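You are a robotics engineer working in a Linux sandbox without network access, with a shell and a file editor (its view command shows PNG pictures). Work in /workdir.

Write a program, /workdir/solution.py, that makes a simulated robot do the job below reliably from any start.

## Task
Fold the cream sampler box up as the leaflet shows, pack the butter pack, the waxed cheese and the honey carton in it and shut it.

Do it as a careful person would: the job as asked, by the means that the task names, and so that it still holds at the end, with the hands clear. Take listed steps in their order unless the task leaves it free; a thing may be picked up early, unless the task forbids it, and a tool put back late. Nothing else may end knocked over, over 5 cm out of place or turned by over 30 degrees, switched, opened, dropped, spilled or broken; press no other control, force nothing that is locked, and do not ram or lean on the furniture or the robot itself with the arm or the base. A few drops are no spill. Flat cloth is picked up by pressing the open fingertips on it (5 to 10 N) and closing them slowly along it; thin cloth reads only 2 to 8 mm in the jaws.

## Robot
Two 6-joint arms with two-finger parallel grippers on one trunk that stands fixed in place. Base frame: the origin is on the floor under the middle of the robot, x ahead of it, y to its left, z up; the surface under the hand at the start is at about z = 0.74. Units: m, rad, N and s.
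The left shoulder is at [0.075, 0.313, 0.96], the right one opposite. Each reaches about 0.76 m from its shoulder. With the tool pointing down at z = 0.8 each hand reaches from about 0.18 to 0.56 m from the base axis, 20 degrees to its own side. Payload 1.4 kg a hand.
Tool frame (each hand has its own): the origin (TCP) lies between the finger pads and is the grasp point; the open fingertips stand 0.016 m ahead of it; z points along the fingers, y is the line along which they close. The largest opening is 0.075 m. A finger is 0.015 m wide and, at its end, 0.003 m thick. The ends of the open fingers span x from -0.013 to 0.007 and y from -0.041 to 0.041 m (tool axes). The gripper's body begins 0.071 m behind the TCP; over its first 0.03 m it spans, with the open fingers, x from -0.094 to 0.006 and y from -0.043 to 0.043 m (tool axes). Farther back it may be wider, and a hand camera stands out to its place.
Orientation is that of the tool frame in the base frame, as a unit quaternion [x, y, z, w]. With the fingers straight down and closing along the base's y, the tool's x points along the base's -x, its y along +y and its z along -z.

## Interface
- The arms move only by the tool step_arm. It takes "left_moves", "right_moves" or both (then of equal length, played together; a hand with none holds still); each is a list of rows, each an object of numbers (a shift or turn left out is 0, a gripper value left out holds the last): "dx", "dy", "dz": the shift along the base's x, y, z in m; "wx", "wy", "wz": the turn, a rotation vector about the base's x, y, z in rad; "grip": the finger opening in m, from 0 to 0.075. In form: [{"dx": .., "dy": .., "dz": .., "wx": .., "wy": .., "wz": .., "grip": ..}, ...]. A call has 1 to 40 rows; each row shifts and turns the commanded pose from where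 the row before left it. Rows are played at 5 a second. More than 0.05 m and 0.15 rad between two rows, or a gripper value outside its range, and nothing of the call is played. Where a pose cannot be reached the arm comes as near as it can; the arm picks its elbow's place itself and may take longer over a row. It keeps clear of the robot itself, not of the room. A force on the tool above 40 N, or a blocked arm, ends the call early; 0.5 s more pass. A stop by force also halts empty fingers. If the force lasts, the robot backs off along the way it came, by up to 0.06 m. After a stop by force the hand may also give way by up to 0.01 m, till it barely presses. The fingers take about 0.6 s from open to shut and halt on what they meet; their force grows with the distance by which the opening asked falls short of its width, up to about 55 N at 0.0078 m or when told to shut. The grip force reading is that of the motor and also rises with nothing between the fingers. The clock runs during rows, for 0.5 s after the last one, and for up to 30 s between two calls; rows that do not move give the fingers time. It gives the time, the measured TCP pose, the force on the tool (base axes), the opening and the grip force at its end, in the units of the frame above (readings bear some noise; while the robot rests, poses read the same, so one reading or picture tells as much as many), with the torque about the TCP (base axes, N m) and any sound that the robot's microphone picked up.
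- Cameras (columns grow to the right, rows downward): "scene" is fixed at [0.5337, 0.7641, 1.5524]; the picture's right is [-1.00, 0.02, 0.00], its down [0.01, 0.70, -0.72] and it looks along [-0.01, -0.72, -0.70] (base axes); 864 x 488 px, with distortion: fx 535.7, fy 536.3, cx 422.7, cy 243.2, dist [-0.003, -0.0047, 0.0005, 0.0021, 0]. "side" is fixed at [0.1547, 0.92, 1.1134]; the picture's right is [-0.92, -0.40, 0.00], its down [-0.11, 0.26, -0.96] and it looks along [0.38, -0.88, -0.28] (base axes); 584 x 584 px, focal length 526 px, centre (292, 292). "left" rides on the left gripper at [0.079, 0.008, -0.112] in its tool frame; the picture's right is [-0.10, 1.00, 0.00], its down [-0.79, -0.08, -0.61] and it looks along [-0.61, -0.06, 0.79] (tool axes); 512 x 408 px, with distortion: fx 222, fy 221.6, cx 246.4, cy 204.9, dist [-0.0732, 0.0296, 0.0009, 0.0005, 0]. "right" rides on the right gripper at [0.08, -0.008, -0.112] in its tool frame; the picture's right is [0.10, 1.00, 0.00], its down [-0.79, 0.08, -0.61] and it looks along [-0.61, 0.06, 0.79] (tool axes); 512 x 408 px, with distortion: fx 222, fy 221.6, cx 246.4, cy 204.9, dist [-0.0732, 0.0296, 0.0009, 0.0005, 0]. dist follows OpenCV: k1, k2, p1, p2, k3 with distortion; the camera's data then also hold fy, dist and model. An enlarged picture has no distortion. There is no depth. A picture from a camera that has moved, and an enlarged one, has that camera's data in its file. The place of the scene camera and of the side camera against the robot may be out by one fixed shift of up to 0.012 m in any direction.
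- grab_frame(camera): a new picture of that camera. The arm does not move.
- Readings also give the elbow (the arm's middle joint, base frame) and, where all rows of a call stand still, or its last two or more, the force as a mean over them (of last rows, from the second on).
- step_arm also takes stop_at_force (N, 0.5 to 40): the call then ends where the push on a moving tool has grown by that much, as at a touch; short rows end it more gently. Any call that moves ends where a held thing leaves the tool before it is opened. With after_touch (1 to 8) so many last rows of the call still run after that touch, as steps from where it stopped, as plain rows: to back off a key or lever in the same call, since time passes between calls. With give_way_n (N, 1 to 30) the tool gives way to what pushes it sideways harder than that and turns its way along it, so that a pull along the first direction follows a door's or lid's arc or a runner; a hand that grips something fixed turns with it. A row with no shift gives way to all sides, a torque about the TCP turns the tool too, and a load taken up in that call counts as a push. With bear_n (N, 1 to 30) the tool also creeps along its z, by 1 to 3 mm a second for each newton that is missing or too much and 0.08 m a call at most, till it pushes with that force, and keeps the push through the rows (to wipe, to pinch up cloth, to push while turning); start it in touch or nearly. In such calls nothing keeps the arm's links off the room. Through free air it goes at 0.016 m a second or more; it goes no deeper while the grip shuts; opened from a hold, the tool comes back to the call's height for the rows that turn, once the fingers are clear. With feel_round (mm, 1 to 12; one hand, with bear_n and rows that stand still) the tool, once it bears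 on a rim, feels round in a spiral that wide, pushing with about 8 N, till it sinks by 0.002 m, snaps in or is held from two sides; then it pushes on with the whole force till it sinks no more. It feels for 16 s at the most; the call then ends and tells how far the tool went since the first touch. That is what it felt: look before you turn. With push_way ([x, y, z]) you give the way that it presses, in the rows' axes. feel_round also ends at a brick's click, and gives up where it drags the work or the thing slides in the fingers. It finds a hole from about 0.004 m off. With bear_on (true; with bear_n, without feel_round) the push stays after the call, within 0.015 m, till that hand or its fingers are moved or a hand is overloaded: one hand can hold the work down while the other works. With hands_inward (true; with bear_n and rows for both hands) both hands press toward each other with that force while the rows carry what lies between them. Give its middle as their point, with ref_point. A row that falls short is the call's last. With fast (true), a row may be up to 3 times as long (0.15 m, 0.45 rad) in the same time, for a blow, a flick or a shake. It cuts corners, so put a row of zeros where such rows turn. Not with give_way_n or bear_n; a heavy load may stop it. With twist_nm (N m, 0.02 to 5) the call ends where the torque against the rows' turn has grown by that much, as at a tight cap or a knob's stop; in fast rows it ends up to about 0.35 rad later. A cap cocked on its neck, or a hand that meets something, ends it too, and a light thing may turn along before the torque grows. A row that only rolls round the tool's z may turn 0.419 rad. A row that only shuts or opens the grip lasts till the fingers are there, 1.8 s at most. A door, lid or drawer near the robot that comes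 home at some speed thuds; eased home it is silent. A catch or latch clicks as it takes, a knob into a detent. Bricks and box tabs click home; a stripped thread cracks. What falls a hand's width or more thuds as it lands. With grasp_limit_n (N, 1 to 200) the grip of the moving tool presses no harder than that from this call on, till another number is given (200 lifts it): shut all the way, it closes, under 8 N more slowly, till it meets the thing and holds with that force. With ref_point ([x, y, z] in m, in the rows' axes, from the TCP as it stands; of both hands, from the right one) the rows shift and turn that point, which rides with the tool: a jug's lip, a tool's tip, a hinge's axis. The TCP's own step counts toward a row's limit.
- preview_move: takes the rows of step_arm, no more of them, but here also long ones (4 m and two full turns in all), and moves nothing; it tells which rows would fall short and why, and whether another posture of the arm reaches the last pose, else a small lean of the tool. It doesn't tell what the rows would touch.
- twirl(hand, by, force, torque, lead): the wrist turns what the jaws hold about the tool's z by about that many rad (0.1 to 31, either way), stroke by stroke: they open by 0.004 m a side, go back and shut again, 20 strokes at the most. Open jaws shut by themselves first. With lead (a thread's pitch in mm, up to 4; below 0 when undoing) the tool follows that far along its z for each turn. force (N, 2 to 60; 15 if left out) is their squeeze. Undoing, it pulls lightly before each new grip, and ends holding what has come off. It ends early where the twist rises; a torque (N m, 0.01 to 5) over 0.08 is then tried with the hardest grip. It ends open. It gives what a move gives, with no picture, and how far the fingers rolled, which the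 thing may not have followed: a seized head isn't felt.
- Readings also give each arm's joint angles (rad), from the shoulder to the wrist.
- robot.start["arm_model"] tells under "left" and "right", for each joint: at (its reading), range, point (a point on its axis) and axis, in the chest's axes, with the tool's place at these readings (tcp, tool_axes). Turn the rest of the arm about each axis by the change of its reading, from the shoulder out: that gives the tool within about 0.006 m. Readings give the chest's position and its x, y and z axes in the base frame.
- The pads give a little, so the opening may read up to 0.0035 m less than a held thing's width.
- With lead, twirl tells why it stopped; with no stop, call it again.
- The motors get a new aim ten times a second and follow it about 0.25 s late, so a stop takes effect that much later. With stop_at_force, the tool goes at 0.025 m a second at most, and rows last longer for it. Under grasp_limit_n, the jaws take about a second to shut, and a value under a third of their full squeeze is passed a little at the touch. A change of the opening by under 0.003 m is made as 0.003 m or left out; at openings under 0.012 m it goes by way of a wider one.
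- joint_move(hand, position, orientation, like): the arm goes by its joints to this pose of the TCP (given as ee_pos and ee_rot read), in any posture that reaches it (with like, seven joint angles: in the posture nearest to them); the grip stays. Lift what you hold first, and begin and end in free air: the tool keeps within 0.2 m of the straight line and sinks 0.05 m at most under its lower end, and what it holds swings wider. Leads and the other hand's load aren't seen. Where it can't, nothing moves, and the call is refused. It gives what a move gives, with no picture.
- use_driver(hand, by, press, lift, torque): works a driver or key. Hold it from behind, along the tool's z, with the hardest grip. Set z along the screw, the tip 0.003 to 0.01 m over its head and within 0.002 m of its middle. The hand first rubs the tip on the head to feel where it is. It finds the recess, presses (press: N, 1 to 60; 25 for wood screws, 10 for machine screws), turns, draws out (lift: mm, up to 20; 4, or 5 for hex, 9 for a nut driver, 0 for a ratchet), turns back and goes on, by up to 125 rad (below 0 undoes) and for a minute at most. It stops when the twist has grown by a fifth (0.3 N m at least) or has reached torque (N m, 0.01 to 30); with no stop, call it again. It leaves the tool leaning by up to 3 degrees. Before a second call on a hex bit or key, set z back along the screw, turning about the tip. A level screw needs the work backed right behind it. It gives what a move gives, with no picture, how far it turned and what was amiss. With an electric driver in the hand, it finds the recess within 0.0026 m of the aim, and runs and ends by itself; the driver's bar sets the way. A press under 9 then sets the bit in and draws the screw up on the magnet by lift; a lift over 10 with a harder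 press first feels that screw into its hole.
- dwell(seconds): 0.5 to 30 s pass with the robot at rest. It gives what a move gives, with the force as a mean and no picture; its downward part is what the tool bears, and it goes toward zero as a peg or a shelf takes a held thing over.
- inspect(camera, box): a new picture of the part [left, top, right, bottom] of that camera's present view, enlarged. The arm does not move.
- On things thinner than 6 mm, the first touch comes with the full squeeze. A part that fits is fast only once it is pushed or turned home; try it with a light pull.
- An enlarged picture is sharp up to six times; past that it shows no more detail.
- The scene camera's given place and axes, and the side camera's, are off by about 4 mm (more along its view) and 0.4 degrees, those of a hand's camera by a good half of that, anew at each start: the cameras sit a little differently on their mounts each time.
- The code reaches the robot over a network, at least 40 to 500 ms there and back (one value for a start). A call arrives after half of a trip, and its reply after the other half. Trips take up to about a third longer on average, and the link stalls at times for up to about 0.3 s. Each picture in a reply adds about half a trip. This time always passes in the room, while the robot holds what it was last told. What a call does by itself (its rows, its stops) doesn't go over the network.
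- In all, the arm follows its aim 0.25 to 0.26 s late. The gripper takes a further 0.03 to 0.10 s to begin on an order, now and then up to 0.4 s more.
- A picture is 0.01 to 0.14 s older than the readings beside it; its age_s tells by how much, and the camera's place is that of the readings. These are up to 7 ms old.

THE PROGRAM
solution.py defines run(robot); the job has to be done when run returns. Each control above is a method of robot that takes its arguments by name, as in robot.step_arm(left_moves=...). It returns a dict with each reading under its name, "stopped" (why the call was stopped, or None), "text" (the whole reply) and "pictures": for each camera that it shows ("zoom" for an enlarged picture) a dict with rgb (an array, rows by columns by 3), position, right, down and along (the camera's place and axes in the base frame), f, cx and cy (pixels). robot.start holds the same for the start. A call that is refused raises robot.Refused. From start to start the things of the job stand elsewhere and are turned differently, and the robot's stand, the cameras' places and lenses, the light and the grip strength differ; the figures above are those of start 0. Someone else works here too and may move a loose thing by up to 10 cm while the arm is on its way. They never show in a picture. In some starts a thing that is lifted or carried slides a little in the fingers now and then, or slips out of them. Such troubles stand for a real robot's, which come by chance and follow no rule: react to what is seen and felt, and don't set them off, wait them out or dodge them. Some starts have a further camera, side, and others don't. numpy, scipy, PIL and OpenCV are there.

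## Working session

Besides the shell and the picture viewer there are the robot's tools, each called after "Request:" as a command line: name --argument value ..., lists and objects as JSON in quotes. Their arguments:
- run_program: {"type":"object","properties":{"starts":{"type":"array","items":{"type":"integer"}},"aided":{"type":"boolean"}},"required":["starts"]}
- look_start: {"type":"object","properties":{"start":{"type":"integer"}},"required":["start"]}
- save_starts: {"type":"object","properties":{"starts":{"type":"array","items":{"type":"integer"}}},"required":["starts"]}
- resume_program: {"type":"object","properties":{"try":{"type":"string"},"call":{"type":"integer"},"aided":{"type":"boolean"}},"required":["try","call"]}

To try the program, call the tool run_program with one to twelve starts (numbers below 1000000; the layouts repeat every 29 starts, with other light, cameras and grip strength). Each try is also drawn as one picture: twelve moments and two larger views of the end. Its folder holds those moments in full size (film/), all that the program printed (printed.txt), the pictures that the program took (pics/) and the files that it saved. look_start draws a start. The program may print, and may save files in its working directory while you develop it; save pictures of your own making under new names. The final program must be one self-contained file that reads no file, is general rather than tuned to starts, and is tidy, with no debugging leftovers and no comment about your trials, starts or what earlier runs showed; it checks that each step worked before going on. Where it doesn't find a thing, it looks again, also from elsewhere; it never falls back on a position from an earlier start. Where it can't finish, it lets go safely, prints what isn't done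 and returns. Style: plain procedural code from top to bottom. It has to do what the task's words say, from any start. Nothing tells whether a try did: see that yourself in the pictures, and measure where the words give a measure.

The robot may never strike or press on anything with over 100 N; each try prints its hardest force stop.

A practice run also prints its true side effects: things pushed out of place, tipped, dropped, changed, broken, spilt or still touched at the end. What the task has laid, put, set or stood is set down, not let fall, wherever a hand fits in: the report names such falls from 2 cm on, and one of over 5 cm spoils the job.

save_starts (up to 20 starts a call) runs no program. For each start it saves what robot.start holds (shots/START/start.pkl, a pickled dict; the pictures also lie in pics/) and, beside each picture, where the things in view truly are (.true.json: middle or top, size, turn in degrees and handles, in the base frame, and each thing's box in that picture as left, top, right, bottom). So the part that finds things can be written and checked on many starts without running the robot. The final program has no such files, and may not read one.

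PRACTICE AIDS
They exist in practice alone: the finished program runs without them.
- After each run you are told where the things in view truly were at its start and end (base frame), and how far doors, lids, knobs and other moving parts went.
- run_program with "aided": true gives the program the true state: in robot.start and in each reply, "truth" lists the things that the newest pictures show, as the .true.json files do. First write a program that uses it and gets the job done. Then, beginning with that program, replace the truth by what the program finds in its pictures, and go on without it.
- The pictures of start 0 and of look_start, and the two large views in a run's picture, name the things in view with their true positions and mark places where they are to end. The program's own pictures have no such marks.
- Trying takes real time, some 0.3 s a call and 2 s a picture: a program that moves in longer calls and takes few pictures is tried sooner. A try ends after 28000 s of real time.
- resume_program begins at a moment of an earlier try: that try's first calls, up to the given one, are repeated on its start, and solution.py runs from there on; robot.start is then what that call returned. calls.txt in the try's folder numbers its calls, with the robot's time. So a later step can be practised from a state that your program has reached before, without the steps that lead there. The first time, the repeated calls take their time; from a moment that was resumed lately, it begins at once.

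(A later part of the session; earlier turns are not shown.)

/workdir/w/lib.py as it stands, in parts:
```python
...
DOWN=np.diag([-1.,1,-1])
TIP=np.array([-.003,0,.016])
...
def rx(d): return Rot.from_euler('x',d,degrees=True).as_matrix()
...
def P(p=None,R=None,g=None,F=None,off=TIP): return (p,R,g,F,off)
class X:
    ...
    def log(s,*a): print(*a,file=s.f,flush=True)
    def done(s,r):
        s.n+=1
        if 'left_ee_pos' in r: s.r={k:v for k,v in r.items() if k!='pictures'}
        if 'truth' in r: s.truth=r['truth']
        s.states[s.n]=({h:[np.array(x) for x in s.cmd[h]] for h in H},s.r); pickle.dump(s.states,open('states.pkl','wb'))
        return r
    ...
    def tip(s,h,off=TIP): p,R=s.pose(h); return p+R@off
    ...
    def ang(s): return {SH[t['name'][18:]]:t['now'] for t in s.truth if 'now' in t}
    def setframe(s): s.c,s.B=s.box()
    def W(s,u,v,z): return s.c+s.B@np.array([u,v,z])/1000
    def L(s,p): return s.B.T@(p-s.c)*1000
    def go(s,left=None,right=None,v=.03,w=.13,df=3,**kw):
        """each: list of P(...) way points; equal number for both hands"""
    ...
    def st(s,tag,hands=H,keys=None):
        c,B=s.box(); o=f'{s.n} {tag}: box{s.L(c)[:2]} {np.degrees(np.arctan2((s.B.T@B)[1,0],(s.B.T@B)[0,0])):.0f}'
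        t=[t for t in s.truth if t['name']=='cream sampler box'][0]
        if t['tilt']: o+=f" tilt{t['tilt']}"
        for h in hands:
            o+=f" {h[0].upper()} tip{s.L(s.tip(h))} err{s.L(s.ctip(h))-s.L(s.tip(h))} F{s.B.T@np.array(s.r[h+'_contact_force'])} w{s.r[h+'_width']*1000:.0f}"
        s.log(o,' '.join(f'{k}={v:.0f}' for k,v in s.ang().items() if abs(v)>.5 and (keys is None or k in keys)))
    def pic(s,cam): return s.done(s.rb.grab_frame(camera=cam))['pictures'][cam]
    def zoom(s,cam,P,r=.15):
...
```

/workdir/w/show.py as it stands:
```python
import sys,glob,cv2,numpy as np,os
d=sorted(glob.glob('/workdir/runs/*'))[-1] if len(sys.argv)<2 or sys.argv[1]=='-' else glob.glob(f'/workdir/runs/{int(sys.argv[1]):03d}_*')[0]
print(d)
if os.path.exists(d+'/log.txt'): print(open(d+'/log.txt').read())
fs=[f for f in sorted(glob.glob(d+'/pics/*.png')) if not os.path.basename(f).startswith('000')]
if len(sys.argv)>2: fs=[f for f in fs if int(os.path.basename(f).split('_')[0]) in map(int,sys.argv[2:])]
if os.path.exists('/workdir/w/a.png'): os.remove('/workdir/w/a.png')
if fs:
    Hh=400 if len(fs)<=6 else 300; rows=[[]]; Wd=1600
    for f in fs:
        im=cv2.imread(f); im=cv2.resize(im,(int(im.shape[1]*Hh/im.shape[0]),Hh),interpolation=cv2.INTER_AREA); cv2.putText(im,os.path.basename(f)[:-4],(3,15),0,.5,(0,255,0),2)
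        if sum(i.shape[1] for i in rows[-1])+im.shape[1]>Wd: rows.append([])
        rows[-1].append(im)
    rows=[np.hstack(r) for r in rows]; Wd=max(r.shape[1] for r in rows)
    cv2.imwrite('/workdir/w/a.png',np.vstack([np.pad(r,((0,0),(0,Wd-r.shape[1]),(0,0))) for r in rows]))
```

Request:
run_program --starts '[0]' --aided true

```text
start 0: the program ran to its end; ended at 91 s after 57 calls; force stops 0; side effects: sampler is still touched; picture: runs/012_start0/film.png
truly, at the start (base frame, m): cream sampler box middle [0.39, 0.058, 0.741], turned -91.0 degrees; butter pack middle [0.53, 0.231, 0.756], turned 123.0 degrees; cream sampler box inside top [0.392, 0.058, 0.743], turned -91.0 degrees; waxed cheese middle [0.478, 0.353, 0.756], turned -108.0 degrees; honey carton middle [0.494, -0.32, 0.756], turned 81.0 degrees; cream sampler box right front ear middle [0.295, -0.067, 0.741], turned to -0.0 degrees (shut 90.0, open 0.0); cream sampler box right side middle [0.387, -0.069, 0.741], turned to 0.0 degrees (shut 90.0, open 0.0); cream sampler box front wall middle [0.298, 0.06, 0.741], turned to -0.0 degrees (shut 90.0, open 0.0); cream sampler box wall top middle [0.269, 0.061, 0.741], turned to -0.0 degrees (shut 90.0, open 0.0); cream sampler box right back ear middle [0.479, -0.07, 0.741], turned to 0.0 degrees (shut 90.0, open 0.0); cream sampler box inner wall middle [0.241, 0.061, 0.741], turned to -0.0 degrees (shut 90.0, open 0.0); cream sampler box back wall middle [0.482, 0.056, 0.741], turned to -0.0 degrees (shut 90.0, open 0.0); cream sampler box right lid wing middle [0.57, -0.061, 0.741], turned to 0.0 degrees (shut 90.0, open 0.0); cream sampler box left front ear middle [0.3, 0.187, 0.741], turned to -0.0 degrees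 (shut 90.0, open 0.0); cream sampler box left side middle [0.393, 0.185, 0.741], turned to 0.0 degrees (shut 90.0, open 0.0); cream sampler box lid middle [0.569, 0.055, 0.741], turned to -0.0 degrees (shut 90.0, open 0.0)
truly, at the end (base frame, m): cream sampler box middle [0.39, 0.061, 0.741], turned -91.0 degrees; butter pack middle [0.53, 0.231, 0.756], turned 123.0 degrees; cream sampler box inside top [0.392, 0.061, 0.743], turned -91.0 degrees; waxed cheese middle [0.478, 0.353, 0.756], turned -108.0 degrees; honey carton middle [0.494, -0.32, 0.756], turned 81.0 degrees; cream sampler box right side middle [0.387, -0.066, 0.741], turned to 0.0 degrees (shut 90.0, open 0.0); cream sampler box left side middle [0.392, 0.188, 0.742], turned to 0.1 degrees (shut 90.0, open 0.0); cream sampler box back wall middle [0.482, 0.059, 0.741], turned to 0.1 degrees (shut 90.0, open 0.0); cream sampler box front wall middle [0.298, 0.063, 0.741], turned to -0.0 degrees (shut 90.0, open 0.0); cream sampler box right back ear middle [0.479, -0.068, 0.742], turned to 0.5 degrees (shut 90.0, open 0.0); cream sampler box wall top middle [0.269, 0.063, 0.742], turned to -0.0 degrees (shut 90.0, open 0.0); cream sampler box right front ear middle [0.295, -0.064, 0.742], turned to 0.1 degrees (shut 90.0, open 0.0); cream sampler box left back ear middle [0.484, 0.186, 0.742], turned to 0.1 degrees (shut 90.0, open 0.0); cream sampler box left front ear middle [0.3, 0.19, 0.742], turned to 0.0 degrees (shut 90.0, open 0.0); cream sampler box inner wall middle [0.24, 0.064, 0.741], turned to -0.0 degrees (shut 90.0, open 0.0); cream sampler box right lid wing middle [0.57, -0.058, 0.742], turned to -0.0 degrees (shut 90.0, open 0.0)
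truly, parts that move: cream sampler box right front ear turns from 90 (shut) to 0 (open) degrees: -0 at the start, -0 to 0.1 on the way, 0.1 at the end; cream sampler box right side turns from 90 (shut) to 0 (open) degrees: 0 at the start, 0 to 14.3 on the way, 0 at the end; cream sampler box front wall turns from 90 (shut) to 0 (open) degrees: -0 at the start, -0 to -0 on the way, -0 at the end; cream sampler box wall top turns from 90 (shut) to 0 (open) degrees: -0 at the start, -0 to -0 on the way, -0 at the end; cream sampler box right back ear turns from 90 (shut) to 0 (open) degrees: 0 at the start, 0 to 0.5 on the way, 0.5 at the end; cream sampler box inner wall turns from 90 (shut) to 0 (open) degrees: -0 at the start, -0 to -0 on the way, -0 at the end; cream sampler box back wall turns from 90 (shut) to 0 (open) degrees: -0 at the start, -0 to 0.1 on the way, 0.1 at the end; cream sampler box right lid wing turns from 90 (shut) to 0 (open) degrees: 0 at the start, 0 to 0 on the way, -0 at the end
```

```bash
cd /workdir; python3 w/show.py
```

```text
/workdir/runs/012_start0
s12 at [   2.1 -144.4    1.1] [   2.2 -143.1    1.2]: [-0.0,1.0 F8.6,0.3 a1] [0.2,1.3 F7.0,0.9 a1] [0.4,2.9 F8.1,0.6 a2] [0.7,5.9 F8.5,1.3 a5] [1.0,9.3 F6.9,2.2 a9] [1.2,11.8 F7.5,2.3 a12]
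13 rest: box[-0.  1.] -0 
14 flat: box[-0.  1.] -0 
s25 at [  -0.7 -145.1    1.1] [  -0.3 -143.3    1.6]: [0.2,0.4 F8.7,-1.5 a0] [0.2,0.9 F10.0,0.6 a0] [0.4,2.7 F8.2,1.0 a2] [0.8,5.9 F8.7,2.2 a6] [34.0,19.6 F0.9,1.4 a0]
s40 at [  -0.7 -145.5    2.3] [  -0.9 -143.5    3.1]: [0.3,0.4 F8.7,-1.6 a-0] [0.6,1.2 F8.2,-0.2 a0] [0.8,3.6 F7.4,-0.1 a3] [1.5,7.2 F7.8,1.3 a7] [2.1,10.3 F8.5,2.4 a10] [2.9,13.6 F6.7,2.5 a14]
34 rest: box[-0.  2.] -0 
35 flat: box[-0.  2.] -0 
c30 at [   1.1 -145.5    1.7] [  -2.7 -123.1    5.6]: [30.7,12.3 F0.6,0.2 a0]
c50 at [  -1.6 -145.4    0.9] [  -1.8 -144.1    1. ]: [0.2,0.9 F8.6,-0.6 a-0] [0.6,1.3 F8.8,0.1 a0] [0.8,3.5 F8.1,2.0 a2] [1.4,7.4 F7.7,2.3 a6] [1.8,10.4 F7.6,2.8 a10] [2.5,14.2 F6.9,2.5 a14]
51 rest: box[-0.1  3. ] -0 
52 flat: box[-0.1  3. ] -0 
edge20 at [  -0.2 -135.5    6.4] [  2.6 -94.7  13.8]: [51.8,19.1 F2.1,-0.5 a0]
```

```bash
cd /workdir
cat > solution.py << 'EOF'
import sys; sys.path.insert(0,'/workdir/w')
from lib import *
def cs(a): return np.cos(np.radians(a)),np.sin(np.radians(a))
def run(robot):
    x=X(robot); x.setframe(); W=x.W; B=x.B
    RL=B@rx(-20)@DOWN; RR=B@rx(12)@DOWN; g=.06; off=TIP+[0,-g/2,0]
    x.go(left=P(W(0,40,60),RL,0),right=P(W(0,-165,30),RR,g,off=off))
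    x.go(left=[P(W(0,40,3)),P(F=[0,0,-20])],right=P(W(0,-165,8),off=off),v=.01)
    x.go(right=[P(W(0,-165,0),F=[0,0,-4],off=off),P(W(0,-152,0),F=B@[0,6,-4],off=off)],v=.005)
    t=x.tip('right',off); x.log(x.L(t))
    def arc(a,N=8,T=2.2):
        c,s=cs(a); return P(t+B@[0,.051*(1-c),.051*s],F=B@[0,N*c+T*s,-N*s+T*c],off=off)
    x.go(right=[P(t,F=B@[0,8,-3],off=off)]+[arc(a) for a in range(0,31,5)],v=.005,df=2); x.st('a30',['right'])
    x.go(right=[arc(a) for a in range(35,61,5)],v=.005); x.st('a60',['right'])
    x.go(right=[P(F=[0,0,0],off=off),P(W(0,-140,70),off=off)],df=4); x.st('rel',['right'])
    x.go(right=[P(W(0,-175,50),B@rx(40)@DOWN,0),P(W(0,-170,12))]); x.st('rel',['right'])
    a0=15
    for top in (75,90,105,120,135,150):
        w=[]
        for a in np.linspace(a0,top,8):
            c,s=cs(a); w.append(P(W(0,-101.5-40*c-4*s,1.5+40*s-4*c),F=B@[0,3*s,3*c]))
        x.go(right=w,v=.01); x.st(f'top{top}',['right'])
        x.go(right=[P(p[0],F=[0,0,0]) for p in w[::-1]]+[P(W(0,-160,12))],v=.01); x.st('rel',[]); a0=x.ang()['Rs']-10
    x.done(robot.dwell(seconds=20)); x.st('wait',[])
    x.zoom('side',W(0,-60,20),.15)
EOF
```

```text
(no output)
```

Request:
run_program --starts '[0]' --aided true

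```text
start 0: the program ran to its end; ended at 81 s after 21 calls; force stops 0; side effects: sampler is still touched; picture: runs/013_start0/film.png
truly, at the start (base frame, m): cream sampler box middle [0.39, 0.058, 0.741], turned -91.0 degrees; butter pack middle [0.53, 0.231, 0.756], turned 123.0 degrees; cream sampler box inside top [0.392, 0.058, 0.743], turned -91.0 degrees; waxed cheese middle [0.478, 0.353, 0.756], turned -108.0 degrees; honey carton middle [0.494, -0.32, 0.756], turned 81.0 degrees; cream sampler box right front ear middle [0.295, -0.067, 0.741], turned to -0.0 degrees (shut 90.0, open 0.0); cream sampler box right side middle [0.387, -0.069, 0.741], turned to 0.0 degrees (shut 90.0, open 0.0); cream sampler box front wall middle [0.298, 0.06, 0.741], turned to -0.0 degrees (shut 90.0, open 0.0); cream sampler box wall top middle [0.269, 0.061, 0.741], turned to -0.0 degrees (shut 90.0, open 0.0); cream sampler box right back ear middle [0.479, -0.07, 0.741], turned to 0.0 degrees (shut 90.0, open 0.0); cream sampler box inner wall middle [0.241, 0.061, 0.741], turned to -0.0 degrees (shut 90.0, open 0.0); cream sampler box back wall middle [0.482, 0.056, 0.741], turned to -0.0 degrees (shut 90.0, open 0.0); cream sampler box right lid wing middle [0.57, -0.061, 0.741], turned to 0.0 degrees (shut 90.0, open 0.0); cream sampler box left front ear middle [0.3, 0.187, 0.741], turned to -0.0 degrees (shut 90.0, open 0.0); cream sampler box left side middle [0.393, 0.185, 0.741], turned to 0.0 degrees (shut 90.0, open 0.0); cream sampler box lid middle [0.569, 0.055, 0.741], turned to -0.0 degrees (shut 90.0, open 0.0)
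truly, at the end (base frame, m): cream sampler box middle [0.39, 0.059, 0.741], turned -91.0 degrees; butter pack middle [0.53, 0.231, 0.756], turned 123.0 degrees; cream sampler box inside top [0.392, 0.059, 0.743], turned -91.0 degrees; waxed cheese middle [0.478, 0.353, 0.756], turned -108.0 degrees; honey carton middle [0.494, -0.32, 0.756], turned 81.0 degrees; cream sampler box right side middle [0.387, -0.068, 0.742], turned to 0.5 degrees (shut 90.0, open 0.0); cream sampler box left side middle [0.393, 0.186, 0.742], turned to 0.1 degrees (shut 90.0, open 0.0); cream sampler box right front ear middle [0.295, -0.066, 0.742], turned to 0.0 degrees (shut 90.0, open 0.0); cream sampler box right back ear middle [0.479, -0.07, 0.742], turned to 0.1 degrees (shut 90.0, open 0.0); cream sampler box front wall middle [0.298, 0.061, 0.742], turned to 0.0 degrees (shut 90.0, open 0.0); cream sampler box back wall middle [0.482, 0.057, 0.741], turned to 0.1 degrees (shut 90.0, open 0.0); cream sampler box left front ear middle [0.3, 0.188, 0.742], turned to 0.0 degrees (shut 90.0, open 0.0); cream sampler box left back ear middle [0.484, 0.184, 0.742], turned to 0.1 degrees (shut 90.0, open 0.0); cream sampler box wall top middle [0.269, 0.061, 0.742], turned to -0.0 degrees (shut 90.0, open 0.0); cream sampler box inner wall middle [0.24, 0.062, 0.742], turned to -0.0 degrees (shut 90.0, open 0.0); cream sampler box lid middle [0.569, 0.055, 0.742], turned to -0.0 degrees (shut 90.0, open 0.0)
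truly, parts that move: cream sampler box right front ear turns from 90 (shut) to 0 (open) degrees: -0 at the start, -0 to -0 on the way, 0 at the end; cream sampler box right side turns from 90 (shut) to 0 (open) degrees: 0 at the start, 0 to 12.8 on the way, 0.5 at the end; cream sampler box front wall turns from 90 (shut) to 0 (open) degrees: -0 at the start, -0 to -0 on the way, 0 at the end; cream sampler box wall top turns from 90 (shut) to 0 (open) degrees: -0 at the start, -0 to -0 on the way, -0 at the end; cream sampler box right back ear turns from 90 (shut) to 0 (open) degrees: 0 at the start, 0 to 0.1 on the way, 0.1 at the end; cream sampler box inner wall turns from 90 (shut) to 0 (open) degrees: -0 at the start, -0 to -0 on the way, -0 at the end; cream sampler box back wall turns from 90 (shut) to 0 (open) degrees: -0 at the start, -0 to 0.1 on the way, 0.1 at the end; cream sampler box right lid wing turns from 90 (shut) to 0 (open) degrees: 0 at the start, 0 to 0 on the way, -0 at the end
```

```bash
cd /workdir; python3 w/show.py
```

```text
/workdir/runs/013_start0
[   0.2 -144.2    1.7]
4 a30: box[-0.  1.] -0 R tip[   0.1 -112.1   19.6] err[ 0.1  4.1 13.8] F[ 0.1 -7.6 -2.3] w61 Rs=13
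5 a60: box[-0.  1.] -0 R tip[  1.3 -63.7  42.4] err[ -1.1 -25.6   9.7] F[ 0.5 -0.4 -0.9] w60 
6 rel: box[-0.  1.] -0 R tip[   1.3 -109.9   73.6] err[-1.3 -0.8  2.7] F[ 4.2  2.6 -0.7] w60 
7 rel: box[-0.  1.] -0 R tip[   0.8 -171.    12.4] err[-0.8  1.  -0.4] F[ 0.1 -0.1  1.4] w0 
8 top75: box[-0.  1.] -0 R tip[  -2.3 -105.8   45.6] err[ 2.3 -9.9 -6.5] F[-0.4 -1.3 -0.6] w0 
9 rel: box[-0.  1.] -0 
10 top90: box[-0.  1.] -0 R tip[ -2.4 -97.8  45.9] err[ 2.4 -7.7 -4.4] F[-3.2 -2.4 -0.2] w0 
11 rel: box[-0.  1.] -0 Rs=1
12 top105: box[-0.  1.] -0 R tip[ -2.1 -89.1  46.2] err[ 2.1 -5.9 -5. ] F[-0.5 -1.4  1.1] w0 
13 rel: box[-0.  1.] -0 
14 top120: box[-0.  1.] -0 R tip[ -2.5 -80.1  40.1] err[ 2.5 -4.8 -1.9] F[-2.7 -2.5  1.8] w0 
15 rel: box[-0.  1.] -0 Rs=1
16 top135: box[-0.  1.] -0 R tip[ -2.6 -74.3  31.3] err[ 2.6 -1.7  1.3] F[-2.1 -1.2  1.4] w0 Rs=1
17 rel: box[-0.  1.] -0 
18 top150: box[-0.  1.] -0 R tip[ -3.3 -70.2  19.4] err[3.3 1.3 5.6] F[-0.1 -0.5  2. ] w0 
19 rel: box[-0.  1.] -0 
20 wait: box[-0.  1.] -0 
```

```bash
cd /workdir; cat > solution.py << 'EOF'
import sys; sys.path.insert(0,'/workdir/w')
from lib import *
def cs(a): return np.cos(np.radians(a)),np.sin(np.radians(a))
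def run(robot):
    x=X(robot); x.setframe(); W=x.W; B=x.B
    RL=B@rx(-20)@DOWN; RR=B@rx(15)@DOWN; g=.06; off=TIP+[0,-g/2,0]
    x.go(left=P(W(0,50,60),RL,0),right=P(W(0,-165,30),RR,g,off=off))
    x.go(left=[P(W(0,50,3)),P(F=[0,0,-26])],right=P(W(0,-165,8),off=off),v=.01)
    x.go(right=[P(W(0,-165,0),F=[0,0,-4],off=off),P(W(0,-152,0),F=B@[0,6,-4],off=off)],v=.005)
    t=x.tip('right',off); x.log(x.L(t))
    def arc(a,F):
        c,s=cs(a); return P(t+B@[0,.051*(1-c),.051*s],F=B@F,off=off)
    x.go(right=[P(t,F=B@[0,13,-5],off=off)],left=P(F=B@[0,-6,-26]),v=.005,df=2); x.st('seat')
    for a,F in ((5,[0,13,2]),(10,[0,13,3]),(15,[0,13,3]),(20,[0,13,3]),(25,[0,13,2]),(30,[0,13,1]),(40,[0,12,-1]),(50,[0,11,-3]),(60,[0,9,-4])):
        x.go(right=[arc(a,F),P(),P()],v=.003,df=2); F=-B.T@x.r['right_mean force']; c,s=cs(x.ang()['Rs']); x.log(a,x.ang()['Rs'],x.L(x.tip('right',off)),F,'N,T',round(F[1]*c-F[2]*s,1),round(F[1]*s+F[2]*c,1))
    x.pic('right')
    x.go(right=[P(F=[0,0,0],off=off),P(W(0,-140,70),off=off)],left=P(F=[0,0,-15]),df=4); x.st('rel',['right'])
    x.go(right=[P(W(0,-175,50),B@rx(40)@DOWN,0),P(W(0,-170,6))]); x.st('rel',['right'])
    a0=x.ang()['Rs']-10
    if a0<5: return
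    for top in (75,90,105,120,135,150):
        w=[]
        for a in np.linspace(a0,top,8):
            c,s=cs(a); w.append(P(W(0,-101.5-40*c-4*s,1.5+40*s-4*c),F=B@[0,4*s,4*c]))
        x.go(right=w,v=.01); x.st(f'top{top}',['right'])
        x.go(right=[P(p[0],F=[0,0,0]) for p in w[::-1]]+[P(W(0,-160,8))],v=.01); x.st('rel',[]); a0=x.ang()['Rs']-10
    x.done(robot.dwell(seconds=20)); x.st('wait',[])
    x.zoom('side',W(0,-60,20),.15)
EOF
```

```text
(no output)
```

Request:
run_program --starts '[0]' --aided true

```text
start 0: the program crashed; ended at 12 s after 5 calls; force stops 0; side effects: sampler is still touched; sampler right side is still touched; picture: runs/014_start0/film.png
truly, at the start (base frame, m): cream sampler box middle [0.39, 0.058, 0.741], turned -91.0 degrees; butter pack middle [0.53, 0.231, 0.756], turned 123.0 degrees; cream sampler box inside top [0.392, 0.058, 0.743], turned -91.0 degrees; waxed cheese middle [0.478, 0.353, 0.756], turned -108.0 degrees; honey carton middle [0.494, -0.32, 0.756], turned 81.0 degrees; cream sampler box right front ear middle [0.295, -0.067, 0.741], turned to -0.0 degrees (shut 90.0, open 0.0); cream sampler box right side middle [0.387, -0.069, 0.741], turned to 0.0 degrees (shut 90.0, open 0.0); cream sampler box front wall middle [0.298, 0.06, 0.741], turned to -0.0 degrees (shut 90.0, open 0.0); cream sampler box wall top middle [0.269, 0.061, 0.741], turned to -0.0 degrees (shut 90.0, open 0.0); cream sampler box right back ear middle [0.479, -0.07, 0.741], turned to 0.0 degrees (shut 90.0, open 0.0); cream sampler box inner wall middle [0.241, 0.061, 0.741], turned to -0.0 degrees (shut 90.0, open 0.0); cream sampler box back wall middle [0.482, 0.056, 0.741], turned to -0.0 degrees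 (shut 90.0, open 0.0); cream sampler box right lid wing middle [0.57, -0.061, 0.741], turned to 0.0 degrees (shut 90.0, open 0.0); cream sampler box left front ear middle [0.3, 0.187, 0.741], turned to -0.0 degrees (shut 90.0, open 0.0); cream sampler box left side middle [0.393, 0.185, 0.741], turned to 0.0 degrees (shut 90.0, open 0.0); cream sampler box lid middle [0.569, 0.055, 0.741], turned to -0.0 degrees (shut 90.0, open 0.0)
truly, at the end (base frame, m): cream sampler box middle [0.39, 0.058, 0.741], turned -91.0 degrees; butter pack middle [0.53, 0.231, 0.756], turned 123.0 degrees; cream sampler box inside top [0.392, 0.058, 0.743], turned -91.0 degrees; waxed cheese middle [0.478, 0.353, 0.756], turned -108.0 degrees; honey carton middle [0.494, -0.32, 0.756], turned 81.0 degrees; cream sampler box right side middle [0.387, -0.069, 0.743], turned to 2.4 degrees (shut 90.0, open 0.0); cream sampler box left side middle [0.393, 0.186, 0.741], turned to 0.1 degrees (shut 90.0, open 0.0); cream sampler box right back ear middle [0.479, -0.07, 0.743], turned to 0.1 degrees (shut 90.0, open 0.0); cream sampler box right front ear middle [0.295, -0.067, 0.743], turned to -0.0 degrees (shut 90.0, open 0.0); cream sampler box left front ear middle [0.3, 0.187, 0.742], turned to 0.0 degrees (shut 90.0, open 0.0); cream sampler box left back ear middle [0.484, 0.184, 0.741], turned to 0.1 degrees (shut 90.0, open 0.0); cream sampler box front wall middle [0.298, 0.06, 0.742], turned to 0.0 degrees (shut 90.0, open 0.0); cream sampler box back wall middle [0.482, 0.057, 0.741], turned to 0.1 degrees (shut 90.0, open 0.0); cream sampler box wall top middle [0.269, 0.061, 0.742], turned to -0.0 degrees (shut 90.0, open 0.0); cream sampler box inner wall middle [0.241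, 0.062, 0.742], turned to -0.0 degrees (shut 90.0, open 0.0); cream sampler box right lid wing middle [0.57, -0.061, 0.742], turned to -0.0 degrees (shut 90.0, open 0.0)
truly, parts that move: cream sampler box right front ear turns from 90 (shut) to 0 (open) degrees: -0 at the start, -0 to -0 on the way, -0 at the end; cream sampler box right side turns from 90 (shut) to 0 (open) degrees: 0 at the start, 0 to 2.4 on the way, 2.4 at the end; cream sampler box front wall turns from 90 (shut) to 0 (open) degrees: -0 at the start, -0 to -0 on the way, 0 at the end; cream sampler box wall top turns from 90 (shut) to 0 (open) degrees: -0 at the start, -0 to -0 on the way, -0 at the end; cream sampler box right back ear turns from 90 (shut) to 0 (open) degrees: 0 at the start, 0 to 0.1 on the way, 0.1 at the end; cream sampler box inner wall turns from 90 (shut) to 0 (open) degrees: -0 at the start, -0 to -0 on the way, -0 at the end; cream sampler box back wall turns from 90 (shut) to 0 (open) degrees: -0 at the start, -0 to 0.1 on the way, 0.1 at the end; cream sampler box right lid wing turns from 90 (shut) to 0 (open) degrees: 0 at the start, 0 to 0 on the way, -0 at the end
Traceback (most recent call last):
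  File "solution.py", line 15, in run
    x.go(right=[arc(a,F),P(),P()],v=.003,df=2); F=-B.T@x.r['right_mean force']; c,s=cs(x.ang()['Rs']); x.log(a,x.ang()['Rs'],x.L(x.tip('right',off)),F,'N,T',round(F[1]*c-F[2]*s,1),round(F[1]*s+F[2]*c,1))
                                                       ~~~^^^^^^^^^^^^^^^^^^^^
KeyError: 'right_mean force'
```

```bash
cd /workdir; python3 w/show.py
```

```text
/workdir/runs/014_start0
[   1.2 -144.4    1.1]
4 seat: box[0. 0.] -0 L tip[ 0.7 52.4  1.4] err[-0.7 -2.4  1.6] F[-0.5  4.6 23.9] w0 R tip[   1.4 -112.2   10.4] err[-0.2 -3.2 -1.5] F[ -1.1 -14.8   5.5] w61 
```

```bash
cd /workdir; sed -i "s/x.r\['right_mean force'\]/x.r.get('right_mean force',x.r['right_contact_force'])/" solution.py
```

```text
(no output)
```

Request:
run_program --starts '[0]' --aided true

```text
start 0: the program ran to its end; ended at 28 s after 16 calls; force stops 0; side effects: sampler is still touched; picture: runs/015_start0/film.png
truly, at the start (base frame, m): cream sampler box middle [0.39, 0.058, 0.741], turned -91.0 degrees; butter pack middle [0.53, 0.231, 0.756], turned 123.0 degrees; cream sampler box inside top [0.392, 0.058, 0.743], turned -91.0 degrees; waxed cheese middle [0.478, 0.353, 0.756], turned -108.0 degrees; honey carton middle [0.494, -0.32, 0.756], turned 81.0 degrees; cream sampler box right front ear middle [0.295, -0.067, 0.741], turned to -0.0 degrees (shut 90.0, open 0.0); cream sampler box right side middle [0.387, -0.069, 0.741], turned to 0.0 degrees (shut 90.0, open 0.0); cream sampler box front wall middle [0.298, 0.06, 0.741], turned to -0.0 degrees (shut 90.0, open 0.0); cream sampler box wall top middle [0.269, 0.061, 0.741], turned to -0.0 degrees (shut 90.0, open 0.0); cream sampler box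 right back ear middle [0.479, -0.07, 0.741], turned to 0.0 degrees (shut 90.0, open 0.0); cream sampler box inner wall middle [0.241, 0.061, 0.741], turned to -0.0 degrees (shut 90.0, open 0.0); cream sampler box back wall middle [0.482, 0.056, 0.741], turned to -0.0 degrees (shut 90.0, open 0.0); cream sampler box right lid wing middle [0.57, -0.061, 0.741], turned to 0.0 degrees (shut 90.0, open 0.0); cream sampler box left front ear middle [0.3, 0.187, 0.741], turned to -0.0 degrees (shut 90.0, open 0.0); cream sampler box left side middle [0.393, 0.185, 0.741], turned to 0.0 degrees (shut 90.0, open 0.0); cream sampler box lid middle [0.569, 0.055, 0.741], turned to -0.0 degrees (shut 90.0, open 0.0)
truly, at the end (base frame, m): cream sampler box middle [0.39, 0.059, 0.741], turned -91.0 degrees; butter pack middle [0.53, 0.231, 0.756], turned 123.0 degrees; cream sampler box inside top [0.392, 0.059, 0.743], turned -91.0 degrees; waxed cheese middle [0.478, 0.353, 0.756], turned -108.0 degrees; honey carton middle [0.494, -0.32, 0.756], turned 81.0 degrees; cream sampler box right side middle [0.387, -0.068, 0.744], turned to 4.8 degrees (shut 90.0, open 0.0); cream sampler box left side middle [0.393, 0.186, 0.742], turned to 0.1 degrees (shut 90.0, open 0.0); cream sampler box right back ear middle [0.479, -0.07, 0.744], turned to 0.0 degrees (shut 90.0, open 0.0); cream sampler box right front ear middle [0.295, -0.066, 0.744], turned to -0.0 degrees (shut 90.0, open 0.0); cream sampler box left back ear middle [0.484, 0.184, 0.742], turned to 0.1 degrees (shut 90.0, open 0.0); cream sampler box left front ear middle [0.3, 0.187, 0.742], turned to 0.0 degrees (shut 90.0, open 0.0); cream sampler box back wall middle [0.482, 0.057, 0.741], turned to 0.0 degrees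 (shut 90.0, open 0.0); cream sampler box front wall middle [0.298, 0.06, 0.742], turned to 0.0 degrees (shut 90.0, open 0.0); cream sampler box wall top middle [0.269, 0.061, 0.742], turned to -0.0 degrees (shut 90.0, open 0.0); cream sampler box inner wall middle [0.241, 0.062, 0.742], turned to -0.0 degrees (shut 90.0, open 0.0); cream sampler box left lid wing middle [0.575, 0.171, 0.742], turned to 0.0 degrees (shut 90.0, open 0.0)
truly, parts that move: cream sampler box right front ear turns from 90 (shut) to 0 (open) degrees: -0 at the start, -0 to -0 on the way, -0 at the end; cream sampler box right side turns from 90 (shut) to 0 (open) degrees: 0 at the start, 0 to 21.9 on the way, 4.8 at the end; cream sampler box front wall turns from 90 (shut) to 0 (open) degrees: -0 at the start, -0 to -0 on the way, 0 at the end; cream sampler box wall top turns from 90 (shut) to 0 (open) degrees: -0 at the start, -0 to -0 on the way, -0 at the end; cream sampler box right back ear turns from 90 (shut) to 0 (open) degrees: 0 at the start, 0 to 0 on the way, 0 at the end; cream sampler box inner wall turns from 90 (shut) to 0 (open) degrees: -0 at the start, -0 to -0 on the way, -0 at the end; cream sampler box back wall turns from 90 (shut) to 0 (open) degrees: -0 at the start, -0 to 0.1 on the way, 0 at the end; cream sampler box right lid wing turns from 90 (shut) to 0 (open) degrees: 0 at the start, 0 to 0 on the way, -0 at the end
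```

```bash
cd /workdir; python3 w/show.py
```

```text
/workdir/runs/015_start0
[  -0.4 -144.4    1.4]
4 seat: box[0. 0.] -0 L tip[ 2.  52.6  1.6] err[-2.  -2.6  1.4] F[ 1.1  3.9 24.2] w0 R tip[  -0.1 -112.4   10.1] err[-0.3 -3.  -0.9] F[ -3.  -14.    3.5] w61 
5 3.1 [   0.6 -141.2    5.5] [-1.5 11.1  1.5] N,T 11.0 2.1
10 10.2 [   0.4 -140.2   11.8] [ 0.2 13.5  1.5] N,T 13.0 3.9
15 14.6 [   0.6 -139.3   15.7] [ 0.3 13.3  1.8] N,T 12.4 5.1
20 21.9 [   0.4 -137.5   22. ] [-0.5 12.6 -1.4] N,T 12.2 3.4
25 4.8 [ 11.5 -63.6  49.4] [-1.2 -0.6  0.3] N,T -0.6 0.2
30 4.8 [ 11.  -62.7  50.8] [ 0.4 -1.   1.4] N,T -1.1 1.3
40 4.8 [ 10.8 -65.8  52.5] [-4.9 -2.6  1.6] N,T -2.7 1.4
50 4.8 [  9.  -67.4  53. ] [-1.5  0.2 -0.1] N,T 0.2 -0.1
60 4.8 [  6.1 -73.3  49.9] [1.  0.8 0. ] N,T 0.8 0.1
15 rel: box[-0.  1.] -0 R tip[  -0.1 -109.7   74.2] err[ 0.1 -1.4  3.5] F[ 4.7  3.3 -1.6] w60 Rs=5
16 rel: box[-0.  1.] -0 R tip[   2.4 -171.2    6.7] err[-2.4  1.2 -0.7] F[-0.3 -0.1  1. ] w0 Rs=5
```

```bash
cd /workdir
cat > solution.py << 'EOF'
import sys; sys.path.insert(0,'/workdir/w')
from lib import *
def cs(a): return np.cos(np.radians(a)),np.sin(np.radians(a))
def run(robot):
    x=X(robot,(15,16)); x.setframe(); W=x.W; B=x.B
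    RR=B@rx(50)@DOWN; g=.07; off=TIP+[0,-g/2,0]
    x.go(right=[P(W(0,-170,30)),P(W(0,-170,10),RR,g,off=off)])
    x.go(right=[P(W(0,-165,0),F=[0,0,-3],off=off),P(W(0,-142,0),F=B@[0,6,-3],off=off)],v=.005); x.log(x.L(x.tip('right',off)),x.ang()['Rs'])
    x.pic('right')
    a0=5
    for top in (45,70,90,105,120,135,150):
        w=[]
        for a in np.linspace(a0,top,8):
            c,s=cs(a); w.append(P(W(0,-98-42*c,42*s),F=B@([0,4*s,4*c] if a>40 else [0,5,3]),off=off))
        x.go(right=w,v=.008); F=-B.T@x.r['right_contact_force']; x.log(top,x.ang()['Rs'],x.L(x.tip('right',off)),F)
        a1=x.ang()['Rs']
        w=[]
        for a in np.linspace(top,max(top-50,8),5):
            c,s=cs(a); w.append(P(W(0,-98-42*c,42*s),F=[0,0,0],off=off))
        x.go(right=w,v=.01); x.log('   rest',x.ang()['Rs'],a1-x.ang()['Rs']); a0=max(top-50,8)
    x.done(robot.dwell(seconds=20)); x.st('wait',[])
    x.zoom('side',W(0,-60,20),.15)
EOF
```

```text
(no output)
```

Request:
resume_program --try "015_start0" --call 16 --aided true

```text
start 0: the program ran to its end; ended at 81 s after 19 calls; force stops 0; side effects: sampler is still touched; sampler right side is still touched; picture: runs/016_start0/film.png
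truly, at the start (base frame, m): cream sampler box middle [0.39, 0.058, 0.741], turned -91.0 degrees; butter pack middle [0.53, 0.231, 0.756], turned 123.0 degrees; cream sampler box inside top [0.392, 0.058, 0.743], turned -91.0 degrees; waxed cheese middle [0.478, 0.353, 0.756], turned -108.0 degrees; honey carton middle [0.494, -0.32, 0.756], turned 81.0 degrees; cream sampler box right front ear middle [0.295, -0.067, 0.741], turned to -0.0 degrees (shut 90.0, open 0.0); cream sampler box right side middle [0.387, -0.069, 0.741], turned to 0.0 degrees (shut 90.0, open 0.0); cream sampler box front wall middle [0.298, 0.06, 0.741], turned to -0.0 degrees (shut 90.0, open 0.0); cream sampler box wall top middle [0.269, 0.061, 0.741], turned to -0.0 degrees (shut 90.0, open 0.0); cream sampler box right back ear middle [0.479, -0.07, 0.741], turned to 0.0 degrees (shut 90.0, open 0.0); cream sampler box inner wall middle [0.241, 0.061, 0.741], turned to -0.0 degrees (shut 90.0, open 0.0); cream sampler box back wall middle [0.482, 0.056, 0.741], turned to -0.0 degrees (shut 90.0, open 0.0); cream sampler box right lid wing middle [0.57, -0.061, 0.741], turned to 0.0 degrees (shut 90.0, open 0.0); cream sampler box left front ear middle [0.3, 0.187, 0.741], turned to -0.0 degrees (shut 90.0, open 0.0); cream sampler box left side middle [0.393, 0.185, 0.741], turned to 0.0 degrees (shut 90.0, open 0.0); cream sampler box lid middle [0.569, 0.055, 0.741], turned to -0.0 degrees (shut 90.0, open 0.0)
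truly, at the end (base frame, m): cream sampler box middle [0.389, 0.06, 0.741], turned -92.0 degrees; butter pack middle [0.53, 0.231, 0.756], turned 123.0 degrees; cream sampler box inside top [0.391, 0.06, 0.743], turned -92.0 degrees; waxed cheese middle [0.478, 0.353, 0.756], turned -108.0 degrees; honey carton middle [0.494, -0.32, 0.756], turned 81.0 degrees; cream sampler box right side middle [0.387, -0.038, 0.767], turned to 99.2 degrees (shut 90.0, open 0.0); cream sampler box left side middle [0.393, 0.187, 0.742], turned to 1.2 degrees (shut 90.0, open 0.0); cream sampler box right front ear middle [0.294, -0.036, 0.767], turned to -0.9 degrees (shut 90.0, open 0.0); cream sampler box right back ear middle [0.478, -0.041, 0.767], turned to -0.9 degrees (shut 90.0, open 0.0); cream sampler box left back ear middle [0.484, 0.184, 0.742], turned to 0.1 degrees (shut 90.0, open 0.0); cream sampler box left front ear middle [0.3, 0.189, 0.742], turned to 0.0 degrees (shut 90.0, open 0.0); cream sampler box back wall middle [0.482, 0.057, 0.741], turned to 0.1 degrees (shut 90.0, open 0.0); cream sampler box front wall middle [0.297, 0.062, 0.742], turned to 0.0 degrees (shut 90.0, open 0.0); cream sampler box wall top middle [0.268, 0.063, 0.742], turned to -0.0 degrees (shut 90.0, open 0.0); cream sampler box inner wall middle [0.24, 0.064, 0.742], turned to -0.0 degrees (shut 90.0, open 0.0); cream sampler box left lid wing middle [0.575, 0.171, 0.742], turned to 0.4 degrees (shut 90.0, open 0.0)
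truly, parts that move: cream sampler box right front ear turns from 90 (shut) to 0 (open) degrees: -0 at the start, -7.4 to -0 on the way, -0.9 at the end; cream sampler box right side turns from 90 (shut) to 0 (open) degrees: 0 at the start, 0 to 138.7 on the way, 99.2 at the end; cream sampler box front wall turns from 90 (shut) to 0 (open) degrees: -0 at the start, -0 to 0.1 on the way, 0 at the end; cream sampler box wall top turns from 90 (shut) to 0 (open) degrees: -0 at the start, -0 to -0 on the way, -0 at the end; cream sampler box right back ear turns from 90 (shut) to 0 (open) degrees: 0 at the start, -7.4 to 0 on the way, -0.9 at the end; cream sampler box inner wall turns from 90 (shut) to 0 (open) degrees: -0 at the start, -0 to -0 on the way, -0 at the end; cream sampler box back wall turns from 90 (shut) to 0 (open) degrees: -0 at the start, -0 to 0.3 on the way, 0.1 at the end; cream sampler box right lid wing turns from 90 (shut) to 0 (open) degrees: 0 at the start, 0 to 0 on the way, -0 at the end
```

```bash
cd /workdir; python3 w/show.py
```

```text
/workdir/runs/016_start0
[  -0.5 -136.6    1.8] 11.7
45 37.9 [   0.4 -125.2   28.5] [-5.   1.2  6.8]
   rest 16.3 21.599999999999998
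70 51.5 [  -2.5 -117.5   30.6] [0.  5.3 2.7]
   rest 25.1 26.4
90 85.4 [ -0.3 -98.6  38.2] [2.6 3.7 1.2]
   rest 43.0 42.400000000000006
105 105.2 [ -1.2 -84.9  42.1] [ 1.9  4.8 -3.8]
   rest 54.5 50.7
120 119.7 [ -0.9 -75.9  37.3] [ 0.4  3.5 -3.4]
   rest 66.7 53.0
135 134.4 [ -1.5 -66.8  32.3] [ 1.5  2.8 -2.9]
   rest 82.2 52.2
150 138.7 [ -1.2 -63.3  30.8] [ 2.4  4.9 -7.4]
   rest 100.9 37.79999999999998
34 wait: box[-1.  1.] -1 Rs=99 Ls=1 Rfe=-1 Rbe=-1
```

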